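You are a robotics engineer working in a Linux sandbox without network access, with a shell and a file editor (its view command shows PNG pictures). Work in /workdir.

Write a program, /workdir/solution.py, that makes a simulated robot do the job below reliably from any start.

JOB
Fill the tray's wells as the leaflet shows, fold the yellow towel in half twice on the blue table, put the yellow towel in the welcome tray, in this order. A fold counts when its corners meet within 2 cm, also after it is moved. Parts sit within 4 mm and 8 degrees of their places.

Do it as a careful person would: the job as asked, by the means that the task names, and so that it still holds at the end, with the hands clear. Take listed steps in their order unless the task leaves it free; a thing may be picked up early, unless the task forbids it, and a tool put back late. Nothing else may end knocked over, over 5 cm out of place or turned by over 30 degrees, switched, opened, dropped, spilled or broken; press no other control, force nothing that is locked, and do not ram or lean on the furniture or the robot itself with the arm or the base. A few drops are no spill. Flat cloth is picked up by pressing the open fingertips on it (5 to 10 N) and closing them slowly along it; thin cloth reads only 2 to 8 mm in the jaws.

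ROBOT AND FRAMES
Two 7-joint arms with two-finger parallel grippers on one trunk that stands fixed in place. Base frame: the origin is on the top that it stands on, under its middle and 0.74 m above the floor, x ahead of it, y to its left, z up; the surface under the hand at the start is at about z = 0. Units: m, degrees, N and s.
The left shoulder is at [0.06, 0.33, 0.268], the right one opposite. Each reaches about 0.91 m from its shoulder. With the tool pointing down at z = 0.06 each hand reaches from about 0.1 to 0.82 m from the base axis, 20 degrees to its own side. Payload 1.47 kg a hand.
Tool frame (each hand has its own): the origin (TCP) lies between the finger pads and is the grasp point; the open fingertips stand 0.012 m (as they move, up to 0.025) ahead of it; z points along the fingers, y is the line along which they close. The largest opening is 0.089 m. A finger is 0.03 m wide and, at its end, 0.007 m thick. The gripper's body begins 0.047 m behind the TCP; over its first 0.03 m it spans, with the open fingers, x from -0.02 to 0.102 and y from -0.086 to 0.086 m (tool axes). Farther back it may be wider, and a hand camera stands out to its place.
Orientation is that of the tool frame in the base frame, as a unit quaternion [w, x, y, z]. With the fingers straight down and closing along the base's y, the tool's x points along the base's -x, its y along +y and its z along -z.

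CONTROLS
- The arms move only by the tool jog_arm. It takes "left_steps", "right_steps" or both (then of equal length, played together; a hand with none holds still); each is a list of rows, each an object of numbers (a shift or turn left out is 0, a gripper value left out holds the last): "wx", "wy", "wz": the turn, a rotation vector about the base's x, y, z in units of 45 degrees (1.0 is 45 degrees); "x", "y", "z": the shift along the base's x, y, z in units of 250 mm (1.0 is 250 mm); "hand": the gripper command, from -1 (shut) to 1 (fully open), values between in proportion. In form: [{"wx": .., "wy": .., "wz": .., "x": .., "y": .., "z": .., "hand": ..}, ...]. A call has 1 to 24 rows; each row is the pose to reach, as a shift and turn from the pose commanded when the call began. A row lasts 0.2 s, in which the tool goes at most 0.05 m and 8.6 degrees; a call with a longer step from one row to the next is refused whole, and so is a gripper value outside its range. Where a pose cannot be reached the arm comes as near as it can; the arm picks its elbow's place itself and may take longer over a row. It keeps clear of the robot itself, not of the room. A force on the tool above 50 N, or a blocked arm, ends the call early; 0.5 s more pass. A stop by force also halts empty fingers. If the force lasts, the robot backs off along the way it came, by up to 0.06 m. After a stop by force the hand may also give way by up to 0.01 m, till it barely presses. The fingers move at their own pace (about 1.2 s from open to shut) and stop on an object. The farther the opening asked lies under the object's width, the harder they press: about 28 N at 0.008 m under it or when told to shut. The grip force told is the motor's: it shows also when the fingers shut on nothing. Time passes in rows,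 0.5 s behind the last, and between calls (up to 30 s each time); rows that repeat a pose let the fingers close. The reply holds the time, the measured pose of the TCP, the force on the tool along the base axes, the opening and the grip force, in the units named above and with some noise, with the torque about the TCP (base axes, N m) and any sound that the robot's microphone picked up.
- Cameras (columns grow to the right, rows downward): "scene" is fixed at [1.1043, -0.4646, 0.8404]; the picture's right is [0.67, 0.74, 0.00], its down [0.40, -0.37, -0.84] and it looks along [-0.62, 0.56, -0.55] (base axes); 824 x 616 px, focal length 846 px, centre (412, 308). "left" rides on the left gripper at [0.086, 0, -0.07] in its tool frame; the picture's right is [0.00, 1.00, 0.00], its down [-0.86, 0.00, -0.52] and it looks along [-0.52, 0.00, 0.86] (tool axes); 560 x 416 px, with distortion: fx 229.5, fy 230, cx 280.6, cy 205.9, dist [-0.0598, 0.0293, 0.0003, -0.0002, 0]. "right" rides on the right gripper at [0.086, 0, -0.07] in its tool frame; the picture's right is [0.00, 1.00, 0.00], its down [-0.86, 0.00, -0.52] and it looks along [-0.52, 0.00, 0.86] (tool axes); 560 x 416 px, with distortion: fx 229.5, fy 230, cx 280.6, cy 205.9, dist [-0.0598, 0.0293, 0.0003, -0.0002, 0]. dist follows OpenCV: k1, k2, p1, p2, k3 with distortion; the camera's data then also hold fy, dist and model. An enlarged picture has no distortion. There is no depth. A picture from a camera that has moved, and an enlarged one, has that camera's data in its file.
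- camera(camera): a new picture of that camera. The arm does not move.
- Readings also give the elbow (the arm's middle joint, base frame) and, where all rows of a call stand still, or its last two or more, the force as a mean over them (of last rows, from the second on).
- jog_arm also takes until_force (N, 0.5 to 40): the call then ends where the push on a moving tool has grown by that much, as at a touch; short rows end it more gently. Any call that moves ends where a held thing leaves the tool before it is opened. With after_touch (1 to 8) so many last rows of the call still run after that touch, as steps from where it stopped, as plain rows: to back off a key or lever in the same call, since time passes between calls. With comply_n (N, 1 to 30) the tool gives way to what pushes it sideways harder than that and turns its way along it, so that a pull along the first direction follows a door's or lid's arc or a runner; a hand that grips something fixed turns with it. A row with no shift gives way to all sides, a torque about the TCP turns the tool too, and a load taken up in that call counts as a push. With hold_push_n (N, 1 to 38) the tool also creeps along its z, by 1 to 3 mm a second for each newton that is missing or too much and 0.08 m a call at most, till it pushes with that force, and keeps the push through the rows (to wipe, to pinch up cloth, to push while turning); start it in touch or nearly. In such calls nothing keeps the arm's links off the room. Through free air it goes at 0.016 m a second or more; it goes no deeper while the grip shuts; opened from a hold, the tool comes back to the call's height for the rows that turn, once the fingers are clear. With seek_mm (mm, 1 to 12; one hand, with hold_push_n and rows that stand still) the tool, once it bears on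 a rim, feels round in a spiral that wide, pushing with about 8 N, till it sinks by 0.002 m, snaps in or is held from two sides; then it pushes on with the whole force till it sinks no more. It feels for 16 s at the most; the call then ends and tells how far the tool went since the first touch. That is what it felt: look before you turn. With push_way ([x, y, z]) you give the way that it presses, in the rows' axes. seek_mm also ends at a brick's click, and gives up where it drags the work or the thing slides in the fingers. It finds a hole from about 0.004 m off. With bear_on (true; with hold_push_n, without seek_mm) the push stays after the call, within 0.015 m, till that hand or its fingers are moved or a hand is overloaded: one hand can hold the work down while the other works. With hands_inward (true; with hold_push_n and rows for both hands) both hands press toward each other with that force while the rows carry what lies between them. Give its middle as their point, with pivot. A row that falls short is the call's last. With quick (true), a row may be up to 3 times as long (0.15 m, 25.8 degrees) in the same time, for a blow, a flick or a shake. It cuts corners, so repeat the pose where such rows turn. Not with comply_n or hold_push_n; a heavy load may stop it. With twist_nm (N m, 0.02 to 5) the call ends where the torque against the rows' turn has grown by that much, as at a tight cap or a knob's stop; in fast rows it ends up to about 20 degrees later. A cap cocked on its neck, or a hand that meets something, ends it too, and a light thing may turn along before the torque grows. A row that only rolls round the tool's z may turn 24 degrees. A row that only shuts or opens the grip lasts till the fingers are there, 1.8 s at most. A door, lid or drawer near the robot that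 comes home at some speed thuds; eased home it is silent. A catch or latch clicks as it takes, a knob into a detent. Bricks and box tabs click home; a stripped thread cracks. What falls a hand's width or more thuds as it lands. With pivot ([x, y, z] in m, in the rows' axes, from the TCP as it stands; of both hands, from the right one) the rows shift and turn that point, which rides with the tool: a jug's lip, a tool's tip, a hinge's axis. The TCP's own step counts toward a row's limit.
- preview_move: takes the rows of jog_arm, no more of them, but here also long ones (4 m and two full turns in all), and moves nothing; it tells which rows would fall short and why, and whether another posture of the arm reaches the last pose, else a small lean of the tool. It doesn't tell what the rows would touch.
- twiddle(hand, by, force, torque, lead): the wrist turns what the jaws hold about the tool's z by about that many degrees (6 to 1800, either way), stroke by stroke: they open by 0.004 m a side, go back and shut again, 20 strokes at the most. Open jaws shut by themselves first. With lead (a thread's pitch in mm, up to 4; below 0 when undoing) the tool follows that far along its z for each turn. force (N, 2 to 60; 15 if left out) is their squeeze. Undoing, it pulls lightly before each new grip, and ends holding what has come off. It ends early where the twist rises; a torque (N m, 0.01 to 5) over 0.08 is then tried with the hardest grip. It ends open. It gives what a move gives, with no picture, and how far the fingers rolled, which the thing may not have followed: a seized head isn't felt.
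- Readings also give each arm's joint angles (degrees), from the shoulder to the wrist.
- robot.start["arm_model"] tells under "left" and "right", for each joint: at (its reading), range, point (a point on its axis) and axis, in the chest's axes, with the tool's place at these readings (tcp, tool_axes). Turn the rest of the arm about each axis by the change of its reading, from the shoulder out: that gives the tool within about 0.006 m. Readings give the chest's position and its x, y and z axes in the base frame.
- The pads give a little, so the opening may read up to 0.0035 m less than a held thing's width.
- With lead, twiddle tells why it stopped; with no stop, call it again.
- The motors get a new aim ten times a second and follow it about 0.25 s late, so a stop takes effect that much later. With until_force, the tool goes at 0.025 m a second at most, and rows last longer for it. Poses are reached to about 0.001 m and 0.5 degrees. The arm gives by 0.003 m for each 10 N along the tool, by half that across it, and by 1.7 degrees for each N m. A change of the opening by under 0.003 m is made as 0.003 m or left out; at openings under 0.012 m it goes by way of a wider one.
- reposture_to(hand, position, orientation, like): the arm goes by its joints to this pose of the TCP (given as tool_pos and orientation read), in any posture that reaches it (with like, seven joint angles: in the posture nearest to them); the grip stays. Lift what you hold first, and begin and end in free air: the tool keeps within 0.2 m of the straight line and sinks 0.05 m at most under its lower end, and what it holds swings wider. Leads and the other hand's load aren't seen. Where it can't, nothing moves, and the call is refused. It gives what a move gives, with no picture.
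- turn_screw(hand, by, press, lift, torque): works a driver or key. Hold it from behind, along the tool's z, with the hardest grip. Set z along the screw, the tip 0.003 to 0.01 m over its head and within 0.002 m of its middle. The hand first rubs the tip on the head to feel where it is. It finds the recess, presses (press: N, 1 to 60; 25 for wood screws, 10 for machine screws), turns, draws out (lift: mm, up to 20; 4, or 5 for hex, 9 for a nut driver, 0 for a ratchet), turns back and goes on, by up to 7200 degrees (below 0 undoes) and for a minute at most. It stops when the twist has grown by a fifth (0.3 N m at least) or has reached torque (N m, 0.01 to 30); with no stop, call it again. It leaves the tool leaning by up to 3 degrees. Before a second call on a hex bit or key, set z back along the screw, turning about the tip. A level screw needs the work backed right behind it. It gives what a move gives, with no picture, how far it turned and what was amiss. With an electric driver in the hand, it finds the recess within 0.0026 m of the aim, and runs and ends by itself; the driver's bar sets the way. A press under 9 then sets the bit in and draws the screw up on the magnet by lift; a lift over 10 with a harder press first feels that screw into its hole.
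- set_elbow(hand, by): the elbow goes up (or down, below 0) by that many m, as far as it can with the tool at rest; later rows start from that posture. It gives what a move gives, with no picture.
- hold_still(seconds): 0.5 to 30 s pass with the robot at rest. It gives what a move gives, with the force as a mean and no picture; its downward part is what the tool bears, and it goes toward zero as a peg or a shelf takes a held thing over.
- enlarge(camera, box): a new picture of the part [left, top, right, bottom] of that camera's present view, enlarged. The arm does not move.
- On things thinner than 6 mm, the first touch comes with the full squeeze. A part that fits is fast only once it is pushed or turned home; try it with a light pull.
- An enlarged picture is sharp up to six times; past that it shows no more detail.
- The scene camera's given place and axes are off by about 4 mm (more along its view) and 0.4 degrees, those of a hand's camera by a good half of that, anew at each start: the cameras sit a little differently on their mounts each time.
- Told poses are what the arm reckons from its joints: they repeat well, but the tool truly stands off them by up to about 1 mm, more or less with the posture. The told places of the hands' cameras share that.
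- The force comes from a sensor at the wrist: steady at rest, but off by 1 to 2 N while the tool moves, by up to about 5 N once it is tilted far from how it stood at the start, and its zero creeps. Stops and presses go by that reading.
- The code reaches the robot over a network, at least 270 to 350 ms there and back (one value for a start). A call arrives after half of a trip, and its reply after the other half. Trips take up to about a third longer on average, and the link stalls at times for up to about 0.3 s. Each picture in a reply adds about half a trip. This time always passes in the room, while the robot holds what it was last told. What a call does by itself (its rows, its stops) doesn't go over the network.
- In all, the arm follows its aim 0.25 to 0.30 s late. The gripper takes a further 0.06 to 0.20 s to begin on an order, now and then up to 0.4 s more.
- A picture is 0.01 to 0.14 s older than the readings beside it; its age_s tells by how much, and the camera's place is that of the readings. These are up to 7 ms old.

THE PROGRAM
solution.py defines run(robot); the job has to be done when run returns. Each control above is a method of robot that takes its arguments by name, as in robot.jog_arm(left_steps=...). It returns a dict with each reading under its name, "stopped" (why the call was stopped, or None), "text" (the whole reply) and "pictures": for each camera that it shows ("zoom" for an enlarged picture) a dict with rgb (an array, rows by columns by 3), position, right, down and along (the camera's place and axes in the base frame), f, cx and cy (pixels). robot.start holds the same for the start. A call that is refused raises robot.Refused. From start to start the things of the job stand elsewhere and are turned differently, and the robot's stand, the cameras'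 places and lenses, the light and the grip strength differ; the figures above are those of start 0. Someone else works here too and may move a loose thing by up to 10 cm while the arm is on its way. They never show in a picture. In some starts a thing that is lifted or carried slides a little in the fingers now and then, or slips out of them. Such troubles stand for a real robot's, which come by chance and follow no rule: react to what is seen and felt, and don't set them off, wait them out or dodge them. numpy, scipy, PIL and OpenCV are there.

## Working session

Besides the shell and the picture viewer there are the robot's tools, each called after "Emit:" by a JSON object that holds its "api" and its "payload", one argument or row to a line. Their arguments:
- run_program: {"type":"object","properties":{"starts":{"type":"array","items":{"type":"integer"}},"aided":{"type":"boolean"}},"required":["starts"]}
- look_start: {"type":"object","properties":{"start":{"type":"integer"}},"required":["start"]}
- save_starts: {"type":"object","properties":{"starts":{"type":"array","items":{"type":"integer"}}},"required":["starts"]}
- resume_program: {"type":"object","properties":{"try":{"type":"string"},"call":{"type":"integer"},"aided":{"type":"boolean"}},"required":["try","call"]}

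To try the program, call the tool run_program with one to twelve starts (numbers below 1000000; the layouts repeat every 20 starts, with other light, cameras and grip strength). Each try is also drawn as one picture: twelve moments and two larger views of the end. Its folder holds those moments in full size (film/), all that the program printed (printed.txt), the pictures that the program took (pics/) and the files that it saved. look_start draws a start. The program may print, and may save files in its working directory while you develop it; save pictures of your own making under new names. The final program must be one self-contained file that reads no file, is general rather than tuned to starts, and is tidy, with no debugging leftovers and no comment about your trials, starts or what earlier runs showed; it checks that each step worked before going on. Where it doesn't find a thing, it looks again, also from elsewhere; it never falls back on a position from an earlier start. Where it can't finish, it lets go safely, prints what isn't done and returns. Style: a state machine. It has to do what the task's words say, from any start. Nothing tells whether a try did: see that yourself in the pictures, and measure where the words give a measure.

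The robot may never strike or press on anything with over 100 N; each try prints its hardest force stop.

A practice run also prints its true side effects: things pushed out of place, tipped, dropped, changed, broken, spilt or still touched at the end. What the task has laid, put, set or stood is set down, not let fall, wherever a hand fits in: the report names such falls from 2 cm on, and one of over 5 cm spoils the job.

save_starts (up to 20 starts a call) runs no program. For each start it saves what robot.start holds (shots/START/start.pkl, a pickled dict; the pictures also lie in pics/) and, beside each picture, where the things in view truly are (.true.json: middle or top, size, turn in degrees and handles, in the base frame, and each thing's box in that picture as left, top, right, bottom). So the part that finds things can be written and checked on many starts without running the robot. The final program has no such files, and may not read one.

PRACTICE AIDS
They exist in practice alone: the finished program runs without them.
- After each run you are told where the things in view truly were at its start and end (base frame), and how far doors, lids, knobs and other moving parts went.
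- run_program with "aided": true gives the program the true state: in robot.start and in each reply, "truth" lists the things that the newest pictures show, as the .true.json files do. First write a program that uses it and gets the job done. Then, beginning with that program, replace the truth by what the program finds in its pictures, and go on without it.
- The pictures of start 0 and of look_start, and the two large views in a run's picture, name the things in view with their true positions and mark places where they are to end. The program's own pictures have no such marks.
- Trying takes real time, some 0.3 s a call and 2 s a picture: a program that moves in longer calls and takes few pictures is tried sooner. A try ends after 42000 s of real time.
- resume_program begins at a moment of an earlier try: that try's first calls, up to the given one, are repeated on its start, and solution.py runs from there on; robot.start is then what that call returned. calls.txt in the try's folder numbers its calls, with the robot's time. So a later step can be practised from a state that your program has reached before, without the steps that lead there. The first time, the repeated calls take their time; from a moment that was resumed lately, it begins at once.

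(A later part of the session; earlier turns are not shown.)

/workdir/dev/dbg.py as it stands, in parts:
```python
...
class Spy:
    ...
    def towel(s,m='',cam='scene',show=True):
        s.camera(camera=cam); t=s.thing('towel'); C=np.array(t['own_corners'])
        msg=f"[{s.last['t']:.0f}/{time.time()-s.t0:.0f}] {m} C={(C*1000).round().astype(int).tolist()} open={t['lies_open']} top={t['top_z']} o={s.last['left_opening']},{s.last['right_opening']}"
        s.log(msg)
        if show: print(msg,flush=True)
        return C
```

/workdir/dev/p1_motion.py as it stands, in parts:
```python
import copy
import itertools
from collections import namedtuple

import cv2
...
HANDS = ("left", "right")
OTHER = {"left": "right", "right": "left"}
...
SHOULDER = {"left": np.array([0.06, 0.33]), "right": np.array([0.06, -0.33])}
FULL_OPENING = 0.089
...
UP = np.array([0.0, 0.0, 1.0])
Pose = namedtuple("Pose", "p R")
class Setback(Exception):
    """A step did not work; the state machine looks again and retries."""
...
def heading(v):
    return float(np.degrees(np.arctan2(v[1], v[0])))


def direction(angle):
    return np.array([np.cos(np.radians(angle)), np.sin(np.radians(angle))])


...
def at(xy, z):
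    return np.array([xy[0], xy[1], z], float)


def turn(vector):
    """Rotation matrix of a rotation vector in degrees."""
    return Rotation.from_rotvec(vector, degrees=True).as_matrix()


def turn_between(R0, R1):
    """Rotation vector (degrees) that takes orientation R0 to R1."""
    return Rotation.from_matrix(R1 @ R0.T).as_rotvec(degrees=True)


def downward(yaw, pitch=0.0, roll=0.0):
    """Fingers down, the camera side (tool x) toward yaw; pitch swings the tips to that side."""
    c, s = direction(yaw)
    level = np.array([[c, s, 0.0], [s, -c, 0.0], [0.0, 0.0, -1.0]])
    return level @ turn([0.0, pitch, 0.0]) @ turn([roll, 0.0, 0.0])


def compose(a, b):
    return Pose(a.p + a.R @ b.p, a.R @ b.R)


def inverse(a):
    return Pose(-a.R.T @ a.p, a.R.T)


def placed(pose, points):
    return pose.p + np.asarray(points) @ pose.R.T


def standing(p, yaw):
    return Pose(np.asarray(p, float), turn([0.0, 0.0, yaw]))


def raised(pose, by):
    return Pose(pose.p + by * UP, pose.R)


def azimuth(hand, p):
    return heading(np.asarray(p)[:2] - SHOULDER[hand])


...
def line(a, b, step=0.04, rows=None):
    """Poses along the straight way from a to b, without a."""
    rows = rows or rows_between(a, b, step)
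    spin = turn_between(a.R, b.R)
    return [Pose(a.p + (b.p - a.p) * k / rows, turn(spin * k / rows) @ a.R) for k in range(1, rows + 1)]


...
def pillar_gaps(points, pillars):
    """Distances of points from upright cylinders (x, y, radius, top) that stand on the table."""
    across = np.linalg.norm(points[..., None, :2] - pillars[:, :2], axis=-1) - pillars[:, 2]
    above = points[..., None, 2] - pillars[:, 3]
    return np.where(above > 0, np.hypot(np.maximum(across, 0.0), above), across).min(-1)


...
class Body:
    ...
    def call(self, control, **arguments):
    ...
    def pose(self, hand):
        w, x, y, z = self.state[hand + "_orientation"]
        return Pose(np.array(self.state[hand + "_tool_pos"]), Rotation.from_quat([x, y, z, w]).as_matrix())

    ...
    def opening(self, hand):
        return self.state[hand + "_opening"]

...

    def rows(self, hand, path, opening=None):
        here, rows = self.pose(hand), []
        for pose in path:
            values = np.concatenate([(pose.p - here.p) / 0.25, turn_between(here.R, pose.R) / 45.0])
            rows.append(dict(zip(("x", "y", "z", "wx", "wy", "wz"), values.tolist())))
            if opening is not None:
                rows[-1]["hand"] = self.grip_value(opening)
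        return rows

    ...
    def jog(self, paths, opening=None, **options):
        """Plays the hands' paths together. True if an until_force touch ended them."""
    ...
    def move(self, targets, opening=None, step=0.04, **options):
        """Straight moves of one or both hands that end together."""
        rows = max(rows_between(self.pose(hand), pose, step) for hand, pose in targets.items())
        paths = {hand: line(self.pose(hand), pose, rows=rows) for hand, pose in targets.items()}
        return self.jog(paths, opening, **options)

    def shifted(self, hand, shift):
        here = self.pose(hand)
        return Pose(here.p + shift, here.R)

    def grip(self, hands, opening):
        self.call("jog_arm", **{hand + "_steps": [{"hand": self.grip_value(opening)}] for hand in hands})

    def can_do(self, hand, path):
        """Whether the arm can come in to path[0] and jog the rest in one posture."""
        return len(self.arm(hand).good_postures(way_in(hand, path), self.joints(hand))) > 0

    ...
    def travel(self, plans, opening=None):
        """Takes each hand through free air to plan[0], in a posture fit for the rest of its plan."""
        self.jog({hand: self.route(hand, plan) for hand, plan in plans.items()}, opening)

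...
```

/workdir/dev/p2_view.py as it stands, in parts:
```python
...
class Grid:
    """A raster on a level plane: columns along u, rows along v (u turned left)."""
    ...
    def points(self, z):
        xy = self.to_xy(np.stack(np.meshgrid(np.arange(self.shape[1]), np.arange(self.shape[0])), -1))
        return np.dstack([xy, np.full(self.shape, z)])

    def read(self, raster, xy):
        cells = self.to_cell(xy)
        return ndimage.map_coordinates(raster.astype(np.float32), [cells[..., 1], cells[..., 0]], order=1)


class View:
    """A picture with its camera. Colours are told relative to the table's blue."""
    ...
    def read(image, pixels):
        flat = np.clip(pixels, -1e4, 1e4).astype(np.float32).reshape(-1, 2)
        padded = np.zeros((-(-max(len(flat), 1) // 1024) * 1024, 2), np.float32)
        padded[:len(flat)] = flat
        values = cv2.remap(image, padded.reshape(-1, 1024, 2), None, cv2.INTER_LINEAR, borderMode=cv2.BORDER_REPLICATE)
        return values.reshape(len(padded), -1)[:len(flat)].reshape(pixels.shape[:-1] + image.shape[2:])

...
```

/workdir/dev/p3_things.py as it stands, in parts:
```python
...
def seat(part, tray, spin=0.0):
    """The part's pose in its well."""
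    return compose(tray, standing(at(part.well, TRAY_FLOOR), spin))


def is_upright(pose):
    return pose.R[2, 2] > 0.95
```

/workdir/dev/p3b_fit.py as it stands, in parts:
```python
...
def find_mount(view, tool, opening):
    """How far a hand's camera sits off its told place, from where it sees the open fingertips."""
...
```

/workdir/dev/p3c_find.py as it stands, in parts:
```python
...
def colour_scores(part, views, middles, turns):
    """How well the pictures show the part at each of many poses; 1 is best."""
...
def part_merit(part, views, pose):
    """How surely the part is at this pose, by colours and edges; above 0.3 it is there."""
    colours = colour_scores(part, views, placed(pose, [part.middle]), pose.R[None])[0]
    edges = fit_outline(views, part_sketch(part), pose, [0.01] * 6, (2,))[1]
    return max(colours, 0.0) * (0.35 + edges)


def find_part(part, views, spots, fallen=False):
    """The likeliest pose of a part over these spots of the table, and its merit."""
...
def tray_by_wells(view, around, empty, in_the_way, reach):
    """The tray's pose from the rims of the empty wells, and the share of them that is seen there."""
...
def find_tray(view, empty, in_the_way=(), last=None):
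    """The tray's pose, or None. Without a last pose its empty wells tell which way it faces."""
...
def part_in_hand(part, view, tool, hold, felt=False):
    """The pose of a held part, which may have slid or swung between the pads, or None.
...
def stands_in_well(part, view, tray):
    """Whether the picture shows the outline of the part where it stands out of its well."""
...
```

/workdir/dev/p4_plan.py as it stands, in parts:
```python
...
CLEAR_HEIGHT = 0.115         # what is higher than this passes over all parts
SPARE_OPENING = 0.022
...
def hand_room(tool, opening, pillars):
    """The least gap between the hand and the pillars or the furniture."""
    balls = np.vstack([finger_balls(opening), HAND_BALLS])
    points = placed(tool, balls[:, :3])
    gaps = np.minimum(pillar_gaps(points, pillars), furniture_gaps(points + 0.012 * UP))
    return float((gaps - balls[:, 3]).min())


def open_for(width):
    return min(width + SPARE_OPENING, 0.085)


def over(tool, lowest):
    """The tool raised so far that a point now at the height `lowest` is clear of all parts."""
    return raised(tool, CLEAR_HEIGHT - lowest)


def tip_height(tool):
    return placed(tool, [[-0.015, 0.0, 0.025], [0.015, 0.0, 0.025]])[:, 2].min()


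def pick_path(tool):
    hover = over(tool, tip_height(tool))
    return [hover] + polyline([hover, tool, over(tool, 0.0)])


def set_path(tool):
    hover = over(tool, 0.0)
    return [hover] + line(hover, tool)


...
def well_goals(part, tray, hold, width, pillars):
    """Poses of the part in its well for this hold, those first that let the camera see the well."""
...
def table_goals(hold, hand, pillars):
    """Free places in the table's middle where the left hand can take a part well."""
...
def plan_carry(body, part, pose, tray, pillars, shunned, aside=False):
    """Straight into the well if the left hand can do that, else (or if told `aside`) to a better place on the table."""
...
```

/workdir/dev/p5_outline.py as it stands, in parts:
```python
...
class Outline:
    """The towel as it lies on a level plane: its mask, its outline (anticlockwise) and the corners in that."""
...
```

```bash
cd /workdir/dev; cat > p6_parts.py <<'EOF'
from p5_outline import *
#<
# ----------------------------------------------------------------------------
# What is known of the table
# ----------------------------------------------------------------------------

PARKED = {"left": Pose(np.array([0.43, 0.58, 0.32]), downward(0.0)),
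          "right": Pose(np.array([0.33, -0.62, 0.32]), downward(-45.0))}
SURE = 0.42                  # the merit from which a part counts as found


class State(enum.Enum):
    SURVEY = "survey"
    CHOOSE = "choose_part"
    SEARCH = "search_part"
    TAKE = "take_part"
    SEAT = "seat_part"
    SET_DOWN = "set_part_down"
    CHECK_WELLS = "check_wells"
    VIEW_TOWEL = "view_towel"
    SPREAD = "spread_towel"
    DRAW_OUT = "draw_towel_out"
    FIRST_FOLD = "make_first_fold"
    CHECK_STRIP = "check_strip"
    SECOND_FOLD = "make_second_fold"
    CHECK_PACKET = "check_packet"
    STOW = "stow_packet"
    CHECK_STOWED = "check_stowed"
    RECOVER = "recover"
    DONE = "done"


class GiveUp(Exception):
    """The job cannot be finished."""


def lookout(y, x=0.43, z=0.32, yaw=0.0, pitch=-15.0):
    return Pose(np.array([x, y, z]), downward(yaw, pitch))


def spots_around(middle, size, cell):
    return Grid(middle, size, cell).points(0.0).reshape(-1, 3)


def levelled(pose):
    return standing(at(pose.p, 0.0), heading(pose.R[:, 0]))


def apart(a, b):
    return float(np.linalg.norm(a.p[:2] - b.p[:2]))


def aligned(part, pose, old):
    """The pose, turned about the part's own axis to the look-alike that is nearest to an old pose."""
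    turns = pose.R @ turn(np.outer(np.arange(0.0, 360.0, 1.0 if part.is_round else part.step), UP))
    return Pose(pose.p, turns[np.einsum("kij,ij->k", turns, old.R).argmax()])


class Scene:
    """The hands' cameras, and where they last showed the tray, the parts and the heaped towel."""

    def __init__(self, body, start):
        self.body = body
        self.mounts, self.table_colours = {}, {}
        for hand in HANDS:
            view = View(start["pictures"][hand])
            tool = Pose(np.array(start[hand + "_tool_pos"]), orientation_of(start[hand + "_orientation"]))
            shift, support = find_mount(view, tool, start[hand + "_opening"])
            self.mounts[hand] = np.concatenate([shift * (support > 0.6), np.zeros(3)])
            self.table_colours[hand] = view.table_colour
        self.tray = None
        self.places = {}         # the poses of the loose parts
        self.seated = []         # the parts in their wells
        self.heap = np.zeros((0, 4))

    def look(self, hand):
        picture = self.body.call("camera", camera=hand)["pictures"][hand]
        return View(picture, self.mounts[hand], self.table_colours[hand])

    def park(self, hand):
        if np.linalg.norm(self.body.pose(hand).p - PARKED[hand].p) > 0.02:
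            self.body.travel({hand: [PARKED[hand]]})

    def look_from(self, hand, pose):
        """A picture from this pose, with the other arm out of the way; None if the arm cannot get there."""
        try:
            self.park(OTHER[hand])
            self.body.travel({hand: [pose]})
        except OutOfReach:
            return None
        return self.look(hand)

    def empty(self):
        return [part for part in PARTS if part not in self.seated]

    def in_wells(self):
        return [(part, seat(part, self.tray)) for part in self.seated]

    def pillars(self, but, heap=True):
        """Upright cylinders that cover the other parts and the towel."""
        things = [(part, pose) for part, pose in [*self.places.items(), *self.in_wells()] if part is not but]
        clear = np.full(len(self.heap), heap)
        for pose in self.places.values():
            clear &= np.linalg.norm(self.heap[:, :2] - pose.p[:2], axis=1) > 0.04
        return np.vstack([[[*SHOULDER["left"], 0.05, 0.3]], self.heap[clear], *(part.pillars(pose) for part, pose in things)])

    def find_near(self, part, views, pose, reach):
        """The part's pose within this reach of where it was, or None."""
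        spots = spots_around(placed(pose, part.middle), (2 * reach,) * 2, 0.004 if reach < 0.03 else 0.008)
        found, merit = find_part(part, views, spots, fallen=not is_upright(pose))
        return aligned(part, found, pose) if merit > SURE else None

    def find_again(self, part, views):
        pose = self.places[part]
        return self.find_near(part, views, pose, 0.012) or self.find_near(part, views, pose, 0.125)

    def neighbours_moved(self, view, spot, but):
        """Looks anew at the loose parts round a spot. True if one of them is not where it was."""
        moved = False
        for part, pose in list(self.places.items()):
            if part is not but and apart(pose, spot) < 0.19 and is_upright(pose):
                found = self.find_again(part, [view])
                if found and apart(found, pose) > 0.012 and part_merit(part, [view], found) > 1.4 * SURE:
                    self.places[part], moved = found, True
        return moved

    def see_tray(self, view, held=()):
        """Finds the tray in this picture. True if it is there."""
        in_the_way = [*held, *self.in_wells()]
        tray = find_tray(view, self.empty(), in_the_way, self.tray)
        if tray is None and self.tray is not None and self.empty():
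            tray = find_tray(view, self.empty(), in_the_way)
        if tray is not None:
            self.tray = levelled(tray)
        return tray is not None

    def seek_tray(self, held=lambda: ()):
        """Looks for the tray from several places. True if it is found."""
        for pose in (PARKED["left"], lookout(0.45, 0.4), lookout(0.72, 0.38, yaw=30.0), lookout(0.6, 0.3, pitch=0.0),
                     lookout(0.58, 0.5, 0.42)):
            view = self.look_from("left", pose)
            if view and self.see_tray(view, held()):
                return True
        return False

    def looks_seated(self, part, view):
        pose = seat(part, self.tray)
        edges = stands_in_well(part, view, self.tray)
        colours = colour_scores(part, [view], placed(pose, [part.middle]), pose.R[None])[0]
        return edges > 0.82 or (edges > 0.6 and colours > 0.3)


# ----------------------------------------------------------------------------
# States: filling the wells
# ----------------------------------------------------------------------------

PART_SPOTS = spots_around((0.24, 0.0), (0.54, 0.92), 0.008)
TABLE_SPOTS = spots_around((0.18, 0.25), (0.66, 1.44), 0.008)
SEARCH_PLACES = [("left", lookout(0.1)), ("right", lookout(-0.15)), ("left", lookout(0.36)), ("left", PARKED["left"]),
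                 ("left", lookout(0.72, 0.38, yaw=30.0)), ("right", lookout(-0.36)),
                 ("left", lookout(0.08, 0.28, yaw=-30.0, pitch=-25.0)), ("right", lookout(-0.08, 0.28, yaw=30.0, pitch=-25.0))]


class PartStates:
    """The states that put the parts into their wells."""

    def __init__(self, body, scene):
        self.body, self.scene = body, scene
        self.carry = None        # the planned carry
        self.holding = False
        self.wanted = None       # the part to search for
        self.lost_at = {}        # where each part was last seen or held
        self.second_views = {}   # an earlier picture of each fallen part
        self.failed = []         # (hand, tool pose) of holds that did not work
        self.tries = Counter()

    def survey(self):
        body, scene = self.body, self.scene
        body.travel({"left": [PARKED["left"]], "right": [lookout(-0.12)]}, FULL_OPENING)
        over_tray, views = scene.look("left"), [scene.look("right")]
        body.travel({"left": [lookout(0.22)], "right": [PARKED["right"]]})
        views.append(scene.look("left"))
        scene.heap = Outline(views).pillars()
        for part in scene.empty():
            pose, merit = find_part(part, views, PART_SPOTS)
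            if merit > SURE:
                scene.places[part] = pose
        if not (scene.see_tray(over_tray) or scene.seek_tray()):
            raise GiveUp("the tray was not found")
        return State.CHOOSE

    def shunned(self, hand, tool):
        return any(hand == other and np.linalg.norm(tool.p - pose.p) < 0.02 and np.linalg.norm(turn_between(tool.R, pose.R)) < 25
                   for other, pose in self.failed)

    def plan(self, part, aside=False):
        scene = self.scene
        for heap in (True, False):
            carry = plan_carry(self.body, part, scene.places[part], scene.tray, scene.pillars(part, heap), self.shunned, aside)
            if carry:
                return carry
        return None

    def choose_part(self):
        """Plans the next carry: the leaflet's next part, or a neighbour that is in its way."""
        scene = self.scene
        if not scene.empty():
            return State.CHECK_WELLS
        part = scene.empty()[0]
        self.tries[part] += 1
        if self.tries[part] > 16:
            raise GiveUp(f"the {part.name} could not be put into its well")
        unseen = [other for other in scene.empty() if other not in scene.places and not self.tries[other, "search"]]
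        if part not in scene.places or unseen:
            self.wanted = unseen[0] if unseen else part
            return State.SEARCH
        for hand in HANDS:
            if self.body.pose(hand).p[2] < 0.2 and apart(self.body.pose(hand), scene.places[part]) < 0.3:
                self.body.move({hand: self.body.shifted(hand, 0.06 * UP)})
        self.carry = self.plan(part)
        if self.carry is None:
            for hand in HANDS:
                scene.park(hand)
            self.carry = self.plan(part)
        for other in sorted(scene.places, key=lambda other: apart(scene.places[other], scene.places[part]))[1:3]:
            if self.carry is None and apart(scene.places[other], scene.places[part]) < 0.14:
                self.carry = self.plan(other, aside=True)
        if self.carry is None:
            self.failed = self.failed[len(self.failed) // 2 + 1:]
            return self.lose(part)
        return State.TAKE

    def lose(self, part):
        """Forgets where the part is."""
        if part in self.scene.places:
            self.lost_at[part] = self.scene.places.pop(part)
        self.second_views.pop(part, None)
        return State.CHOOSE

    def search_part(self):
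        """Looks for a part, standing or fallen, from more and more places."""
        part, scene = self.wanted, self.scene
        self.tries[part, "search"] += 1
        near = self.lost_at.get(part, lookout(0.0))
        doubtful = []
        for hand, pose in sorted(SEARCH_PLACES, key=lambda place: apart(place[1], near)):
            view = scene.look_from(hand, pose)
            if view is None:
                continue
            found, merit = find_part(part, [view], TABLE_SPOTS[np.linalg.norm(TABLE_SPOTS - at(pose.p, 0.0), axis=1) < 0.5], True)
            if merit > 1.4 * SURE and self.confirm(part, found, view):
                return State.CHOOSE
            if 0.5 * SURE < merit <= 1.4 * SURE:
                doubtful.append((merit, found, view))
        for _, found, view in sorted(doubtful, key=lambda entry: -entry[0])[:3]:
            if self.confirm(part, found, view):
                return State.CHOOSE
        if self.tries[part, "search"] > 1 and part is scene.empty()[0]:
            raise GiveUp(f"the {part.name} was not found")
        return State.CHOOSE

    def confirm(self, part, pose, first_view):
        """Takes a closer look at what may be the part. True if it is."""
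        scene, middle = self.scene, placed(pose, part.middle)
        hand = "left" if middle[1] > 0.0 else "right"
        outward = azimuth(hand, middle)
        for yaw, ahead in ((outward + 40.0, 0.04), (outward - 40.0, 0.04), (outward, 0.13)):
            view = scene.look_from(hand, Pose(at(middle[:2] + ahead * direction(yaw), 0.2), downward(yaw, -10.0)))
            if view:
                found, merit = find_part(part, [first_view, view], spots_around(middle, (0.1, 0.1), 0.006), True)
                if merit > SURE:
                    if is_upright(found) and apart(found, seat(part, scene.tray)) < 0.008 and found.p[2] < 0.016:
                        scene.seated.append(part)
                    else:
                        scene.places[part], self.second_views[part] = found, view
                return merit > SURE
        return False

    def take_part(self):
        body, scene = self.body, self.scene
        part, hand, hold, width = self.carry[:4]
        planned = scene.places[part]
        scene.park(OTHER[hand])
        self.failed.append((hand, compose(planned, hold)))
        body.travel({hand: pick_path(compose(planned, hold))}, open_for(width))
        view = scene.look(hand)
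        pose = scene.find_again(part, [view] if is_upright(planned) else [view, self.second_views.get(part, view)])
        if pose is None:
            self.failed.pop()
            return self.lose(part)
        scene.places[part] = pose
        tool = compose(pose, hold)
        crowded = scene.neighbours_moved(view, pose, part) and hand_room(tool, open_for(width), scene.pillars(part)) < 0.002
        if crowded or apart(pose, planned) > 0.015 or np.linalg.norm(turn_between(pose.R, planned.R)) > 20:
            self.failed.pop()
            return State.CHOOSE

        tool = raised(tool, max(0.0, 0.002 - tip_height(tool)))
        body.move({hand: raised(tool, CLEAR_HEIGHT - 0.015 - tip_height(tool))})
        if body.move({hand: tool}, until_force=6) and body.pose(hand).p[2] > tool.p[2] + 0.005:
            raise Setback(f"the fingers met something over the {part.name}")
        body.grip([hand], width - 0.006)
        if not -0.0047 < body.opening(hand) - width < 0.004:
            raise Setback(f"the jaws did not close on the {part.name}")
        self.holding = True
        self.failed.pop()
        self.carry = self.carry._replace(hold=compose(inverse(pose), body.pose(hand)))
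        self.lose(part)
        body.jog({hand: line(tool, raised(tool, 0.03), 0.0075) + line(raised(tool, 0.03), over(tool, 0.0), 0.025)})
        self.check_grip()
        return State.SEAT if self.carry.into_well else State.SET_DOWN

    def still_holds(self):
        return self.holding and self.body.opening(self.carry.hand) > self.carry.width - 0.0052

    def check_grip(self):
        if not self.still_holds():
            raise Setback(f"the {self.carry.part.name} is no longer in the jaws")

    def held_pose(self):
        return compose(self.body.pose(self.carry.hand), inverse(self.carry.hold))

    def see_hold(self, felt=False):
        """A new picture from the carrying hand; it tells how the part now sits in the jaws."""
        part, hand = self.carry[:2]
        self.check_grip()
        view, tool = self.scene.look(hand), self.body.pose(hand)
        pose = part_in_hand(part, view, tool, self.carry.hold, felt)
        if pose is not None:
            self.carry = self.carry._replace(hold=compose(inverse(pose), tool))
        return view

    def lower_part(self, goal, above, force):
        """Lowers the held part from this height over a pose till it touches, and tells how high its foot is then."""
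        hand, tool = self.carry.hand, compose(goal, self.carry.hold)
        self.body.move({hand: raised(tool, above)}, step=0.02)
        self.body.move({hand: raised(tool, -0.012)}, until_force=force)
        self.check_grip()
        return self.held_pose().p[2]

    def let_go(self, spare):
        body, hand = self.body, self.carry.hand
        body.grip([hand], min(self.carry.width + spare, FULL_OPENING))
        self.holding = False
        tool = body.pose(hand)
        body.move({hand: over(tool, tip_height(tool))}, step=0.025)

    def come_over_well(self):
        """Takes the held part over its well, wherever the tray now is. False if that cannot be done."""
        body, scene = self.body, self.scene
        part, hand, _, width = self.carry[:4]
        planned_for = scene.tray
        for _ in range(4):
            if apart(scene.tray, planned_for) > 0.015:
                goals = well_goals(part, scene.tray, self.carry.hold, width, scene.pillars(part))
                goal = next((goal for goal in goals if body.can_do(hand, set_path(compose(goal, self.carry.hold)))), None)
                if goal is None:
                    return False
                self.carry, planned_for = self.carry._replace(goal=goal), scene.tray
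            body.travel({hand: set_path(compose(self.carry.goal, self.carry.hold))})
            view = self.see_hold()
            if not (scene.see_tray(view, [(part, self.held_pose())]) or scene.seek_tray(lambda: [(part, self.held_pose())])):
                return False
            if apart(scene.tray, planned_for) <= 0.015 and apart(self.held_pose(), self.carry.goal) < 0.04:
                self.carry = self.carry._replace(goal=compose(scene.tray, compose(inverse(planned_for), self.carry.goal)))
                return True
        return False

    def aim_at_well(self, spin, felt):
        """Where the held part has to go, from one picture of both it and its well; None if the well is not seen there."""
        scene, part = self.scene, self.carry.part
        view = self.see_hold(felt)
        in_the_way = [(part, self.held_pose()), *scene.in_wells()]
        tray, support = tray_by_wells(view, scene.tray, scene.empty()[:2], in_the_way, 0.003)
        if support < 0.45:
            return None
        scene.tray = levelled(tray)
        return compose(tray, spin)

    def seat_part(self):
        body, scene = self.body, self.scene
        part, hand = self.carry[:2]
        depth = WELL_TOP - TRAY_FLOOR
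        if not self.come_over_well():
            return State.SET_DOWN
        goal, spin = self.carry.goal, compose(inverse(scene.tray), self.carry.goal)
        if hand_room(compose(goal, self.carry.hold), self.carry.width + 0.012, scene.pillars(part)) < -0.002:
            return State.SET_DOWN
        body.move({hand: raised(compose(goal, self.carry.hold), depth + 0.015)}, step=0.025)
        for attempt in range(4):
            aim = self.aim_at_well(spin, felt=attempt > 0)
            if aim is None and self.tries[part, "well"] < 2:
                self.tries[part, "well"] += 1
                body.move({hand: over(body.pose(hand), self.held_pose().p[2])})
                return State.SEAT
            goal = aim or goal
            foot = self.lower_part(goal, depth + 0.012, 3)
            if foot > WELL_TOP - 0.004:
                on_rim = self.held_pose()
                self.carry = self.carry._replace(hold=compose(inverse(raised(on_rim, WELL_TOP - foot)), body.pose(hand)))
                if attempt > 0:
                    body.call("jog_arm", **{hand + "_steps": [{}] * 3}, hold_push_n=8, seek_mm=4, push_way=[0, 0, -1])
                    foot = self.held_pose().p[2]
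            if TRAY_FLOOR + 0.005 < foot <= WELL_TOP - 0.004:
                body.move({hand: body.shifted(hand, (TRAY_FLOOR - foot - 0.004) * UP)}, until_force=7)
                foot = self.held_pose().p[2]
            if foot < TRAY_FLOOR + 0.013:
                self.check_grip()
                self.let_go(0.012)
                scene.seated.append(part)
                if not scene.looks_seated(part, scene.look(hand)):
                    self.doubt(part)
                return State.CHOOSE
            body.move({hand: body.shifted(hand, (WELL_TOP + 0.015 - foot) * UP)}, step=0.02)
        body.move({hand: over(body.pose(hand), self.held_pose().p[2])})
        return State.SET_DOWN

    def doubt(self, part):
        """Looks from above at a part that was felt to be seated; it counts as lost if it shows elsewhere."""
        scene = self.scene
        view = scene.look_from("left", PARKED["left"])
        if view is None or (scene.see_tray(view) and scene.looks_seated(part, view)):
            return
        home = seat(part, scene.tray)
        found, merit = find_part(part, [view], spots_around(home.p, (0.4, 0.4), 0.008), True)
        if merit > 1.2 * SURE and (apart(found, home) > 0.015 or not is_upright(found)):
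            scene.seated.remove(part)
            self.lost_at[part] = found

    def set_part_down(self):
        """Stands the held part on a free place of the table."""
        body, scene = self.body, self.scene
        part, hand = self.carry[:2]
        goal = None if self.carry.into_well else self.carry.goal
        for _ in range(3):
            if goal is None:
                goals = table_goals(self.carry.hold, hand, scene.pillars(part))
                goal = next((goal for goal in goals if body.can_do(hand, set_path(compose(goal, self.carry.hold)))), None)
                if goal is None:
                    raise Setback(f"there is no place to stand the {part.name}")
            body.travel({hand: set_path(compose(goal, self.carry.hold))})
            moved = scene.neighbours_moved(self.see_hold(), goal, part)
            if not moved or pillar_gaps(goal.p, scene.pillars(part)) > 0.06:
                break
            goal = None
        else:
            raise Setback(f"the place for the {part.name} is not free")
        foot = self.lower_part(goal, 0.02, 3)
        if foot > 0.02:
            raise Setback(f"the {part.name} met something over the table")
        scene.places[part] = levelled(self.held_pose())
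        self.let_go(SPARE_OPENING)
        return State.CHOOSE

    def check_wells(self):
        scene = self.scene
        view = scene.look_from("left", PARKED["left"])
        if not (view and scene.see_tray(view)) and not scene.seek_tray():
            raise GiveUp("the tray was not found again")
        for part in PARTS:
            if not (view and scene.looks_seated(part, view)):
                self.doubt(part)
        return State.CHOOSE if scene.empty() else State.VIEW_TOWEL

    def recover(self):
        """After a setback: a part that is still held is stood on the table; else the hand lets go and rises."""
        body = self.body
        body.call("hold_still", seconds=0.5)
        if self.carry is None:
            return State.CHOOSE if self.scene.tray else State.SURVEY
        part, hand = self.carry[:2]
        if self.still_holds():
            self.tries[part, "stuck"] += 1
            if self.tries[part, "stuck"] <= 3:
                body.move({hand: over(body.pose(hand), min(self.held_pose().p[2], CLEAR_HEIGHT))})
                self.carry = self.carry._replace(into_well=True)
                return State.SET_DOWN
            body.move({hand: body.shifted(hand, -self.held_pose().p[2] * UP)}, until_force=3)
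        if self.holding:
            self.lost_at[part] = self.held_pose()
        if self.holding or tip_height(body.pose(hand)) < CLEAR_HEIGHT - 0.02:
            body.grip([hand], open_for(self.carry.width))
            self.holding = False
            body.move({hand: over(body.pose(hand), min(tip_height(body.pose(hand)), CLEAR_HEIGHT - 0.02))})
            self.lose(part)
        return State.CHOOSE
EOF
python3 - <<'EOF'
import re
p='/workdir/dev/p1_motion.py'; s=open(p).read()
s=s.replace("import copy\nimport itertools\nfrom collections import namedtuple","import copy\nimport enum\nimport itertools\nfrom collections import Counter, namedtuple")
s=s.replace('''def downward(yaw''','''def orientation_of(quaternion):
    w, x, y, z = quaternion
    return Rotation.from_quat([x, y, z, w]).as_matrix()


def downward(yaw''')
s=s.replace('''        w, x, y, z = self.state[hand + "_orientation"]
        return Pose(np.array(self.state[hand + "_tool_pos"]), Rotation.from_quat([x, y, z, w]).as_matrix())''','''        return Pose(np.array(self.state[hand + "_tool_pos"]), orientation_of(self.state[hand + "_orientation"]))''')
s=s.replace('''    def rows(self, hand, path, opening=None):
        here, rows = self.pose(hand), []''','''    def rows(self, hand, path, opening=None, here=None):
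        here, rows = here or self.pose(hand), []''')
open(p,'w').write(s)
EOF
python3 -c "import p6_parts"; grep -n "class Pose\|^Pose" p1_motion.py; cat x6.py
```

```text
25:Pose = namedtuple("Pose", "p R")
from x5 import *
def hang(s,b,y0=0.18):
    b.move(both(0.42,y0,-y0,0.34)); b.move(both(0.50,y0,-y0,0.34))
    b.move(both(0.50,0.26,-0.26,0.34),until_force=2); y=(b.pose('left').p[1]-b.pose('right').p[1])/2-0.004; print('half span',y); st(s,'taut'); return y
def follow(b,P): b.jog({h:polyline([b.pose(h)]+[p[h] for p in P]) for h in HANDS})
def run(robot):
    s,b=setup(robot)
    C=corners(s)
    end=both(0.23,0.21,-0.21,0.06,-20)
    pin(b,{'left':(np.array([0.235,0.165]),downward(0,-15)),'right':(C[0,:2]+[0.015,0.025],downward(0,-15))},z0=0.05,hover=0.1)
    y=hang(s,b)
    follow(b,[both(x,y,-y,z,p) for x,z,p in ((0.50,0.30,0),(0.42,0.275,0),(0.33,0.21,-8),(0.26,0.12,-16),(0.225,0.055,-20))]); st(s,'laid')
    b.grip(HANDS,0.045); b.move({h:raised(b.pose(h),0.1) for h in HANDS}); b.move(both(0.45,0.15,-0.15,0.33,-15)); C=st(s,'released','left')
    if np.linalg.norm(C[2]-C[3])<0.43: return
    u=unit(C[2,:2]-C[3,:2]); n=np.array([u[1],-u[0]]); yaw=heading(n)
    pin(b,{'left':(C[2,:2]-0.025*u-0.017*n,downward(yaw)),'right':(C[3,:2]+0.025*u-0.017*n,downward(yaw))})
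    y=hang(s,b,0.2)
    follow(b,[both(x,y,-y,z,p) for x,z,p in ((0.50,0.30,0),(0.42,0.275,0),(0.33,0.21,-8),(0.27,0.13,-15))]); C=st(s,'half laid'); st(s,'','left')
```

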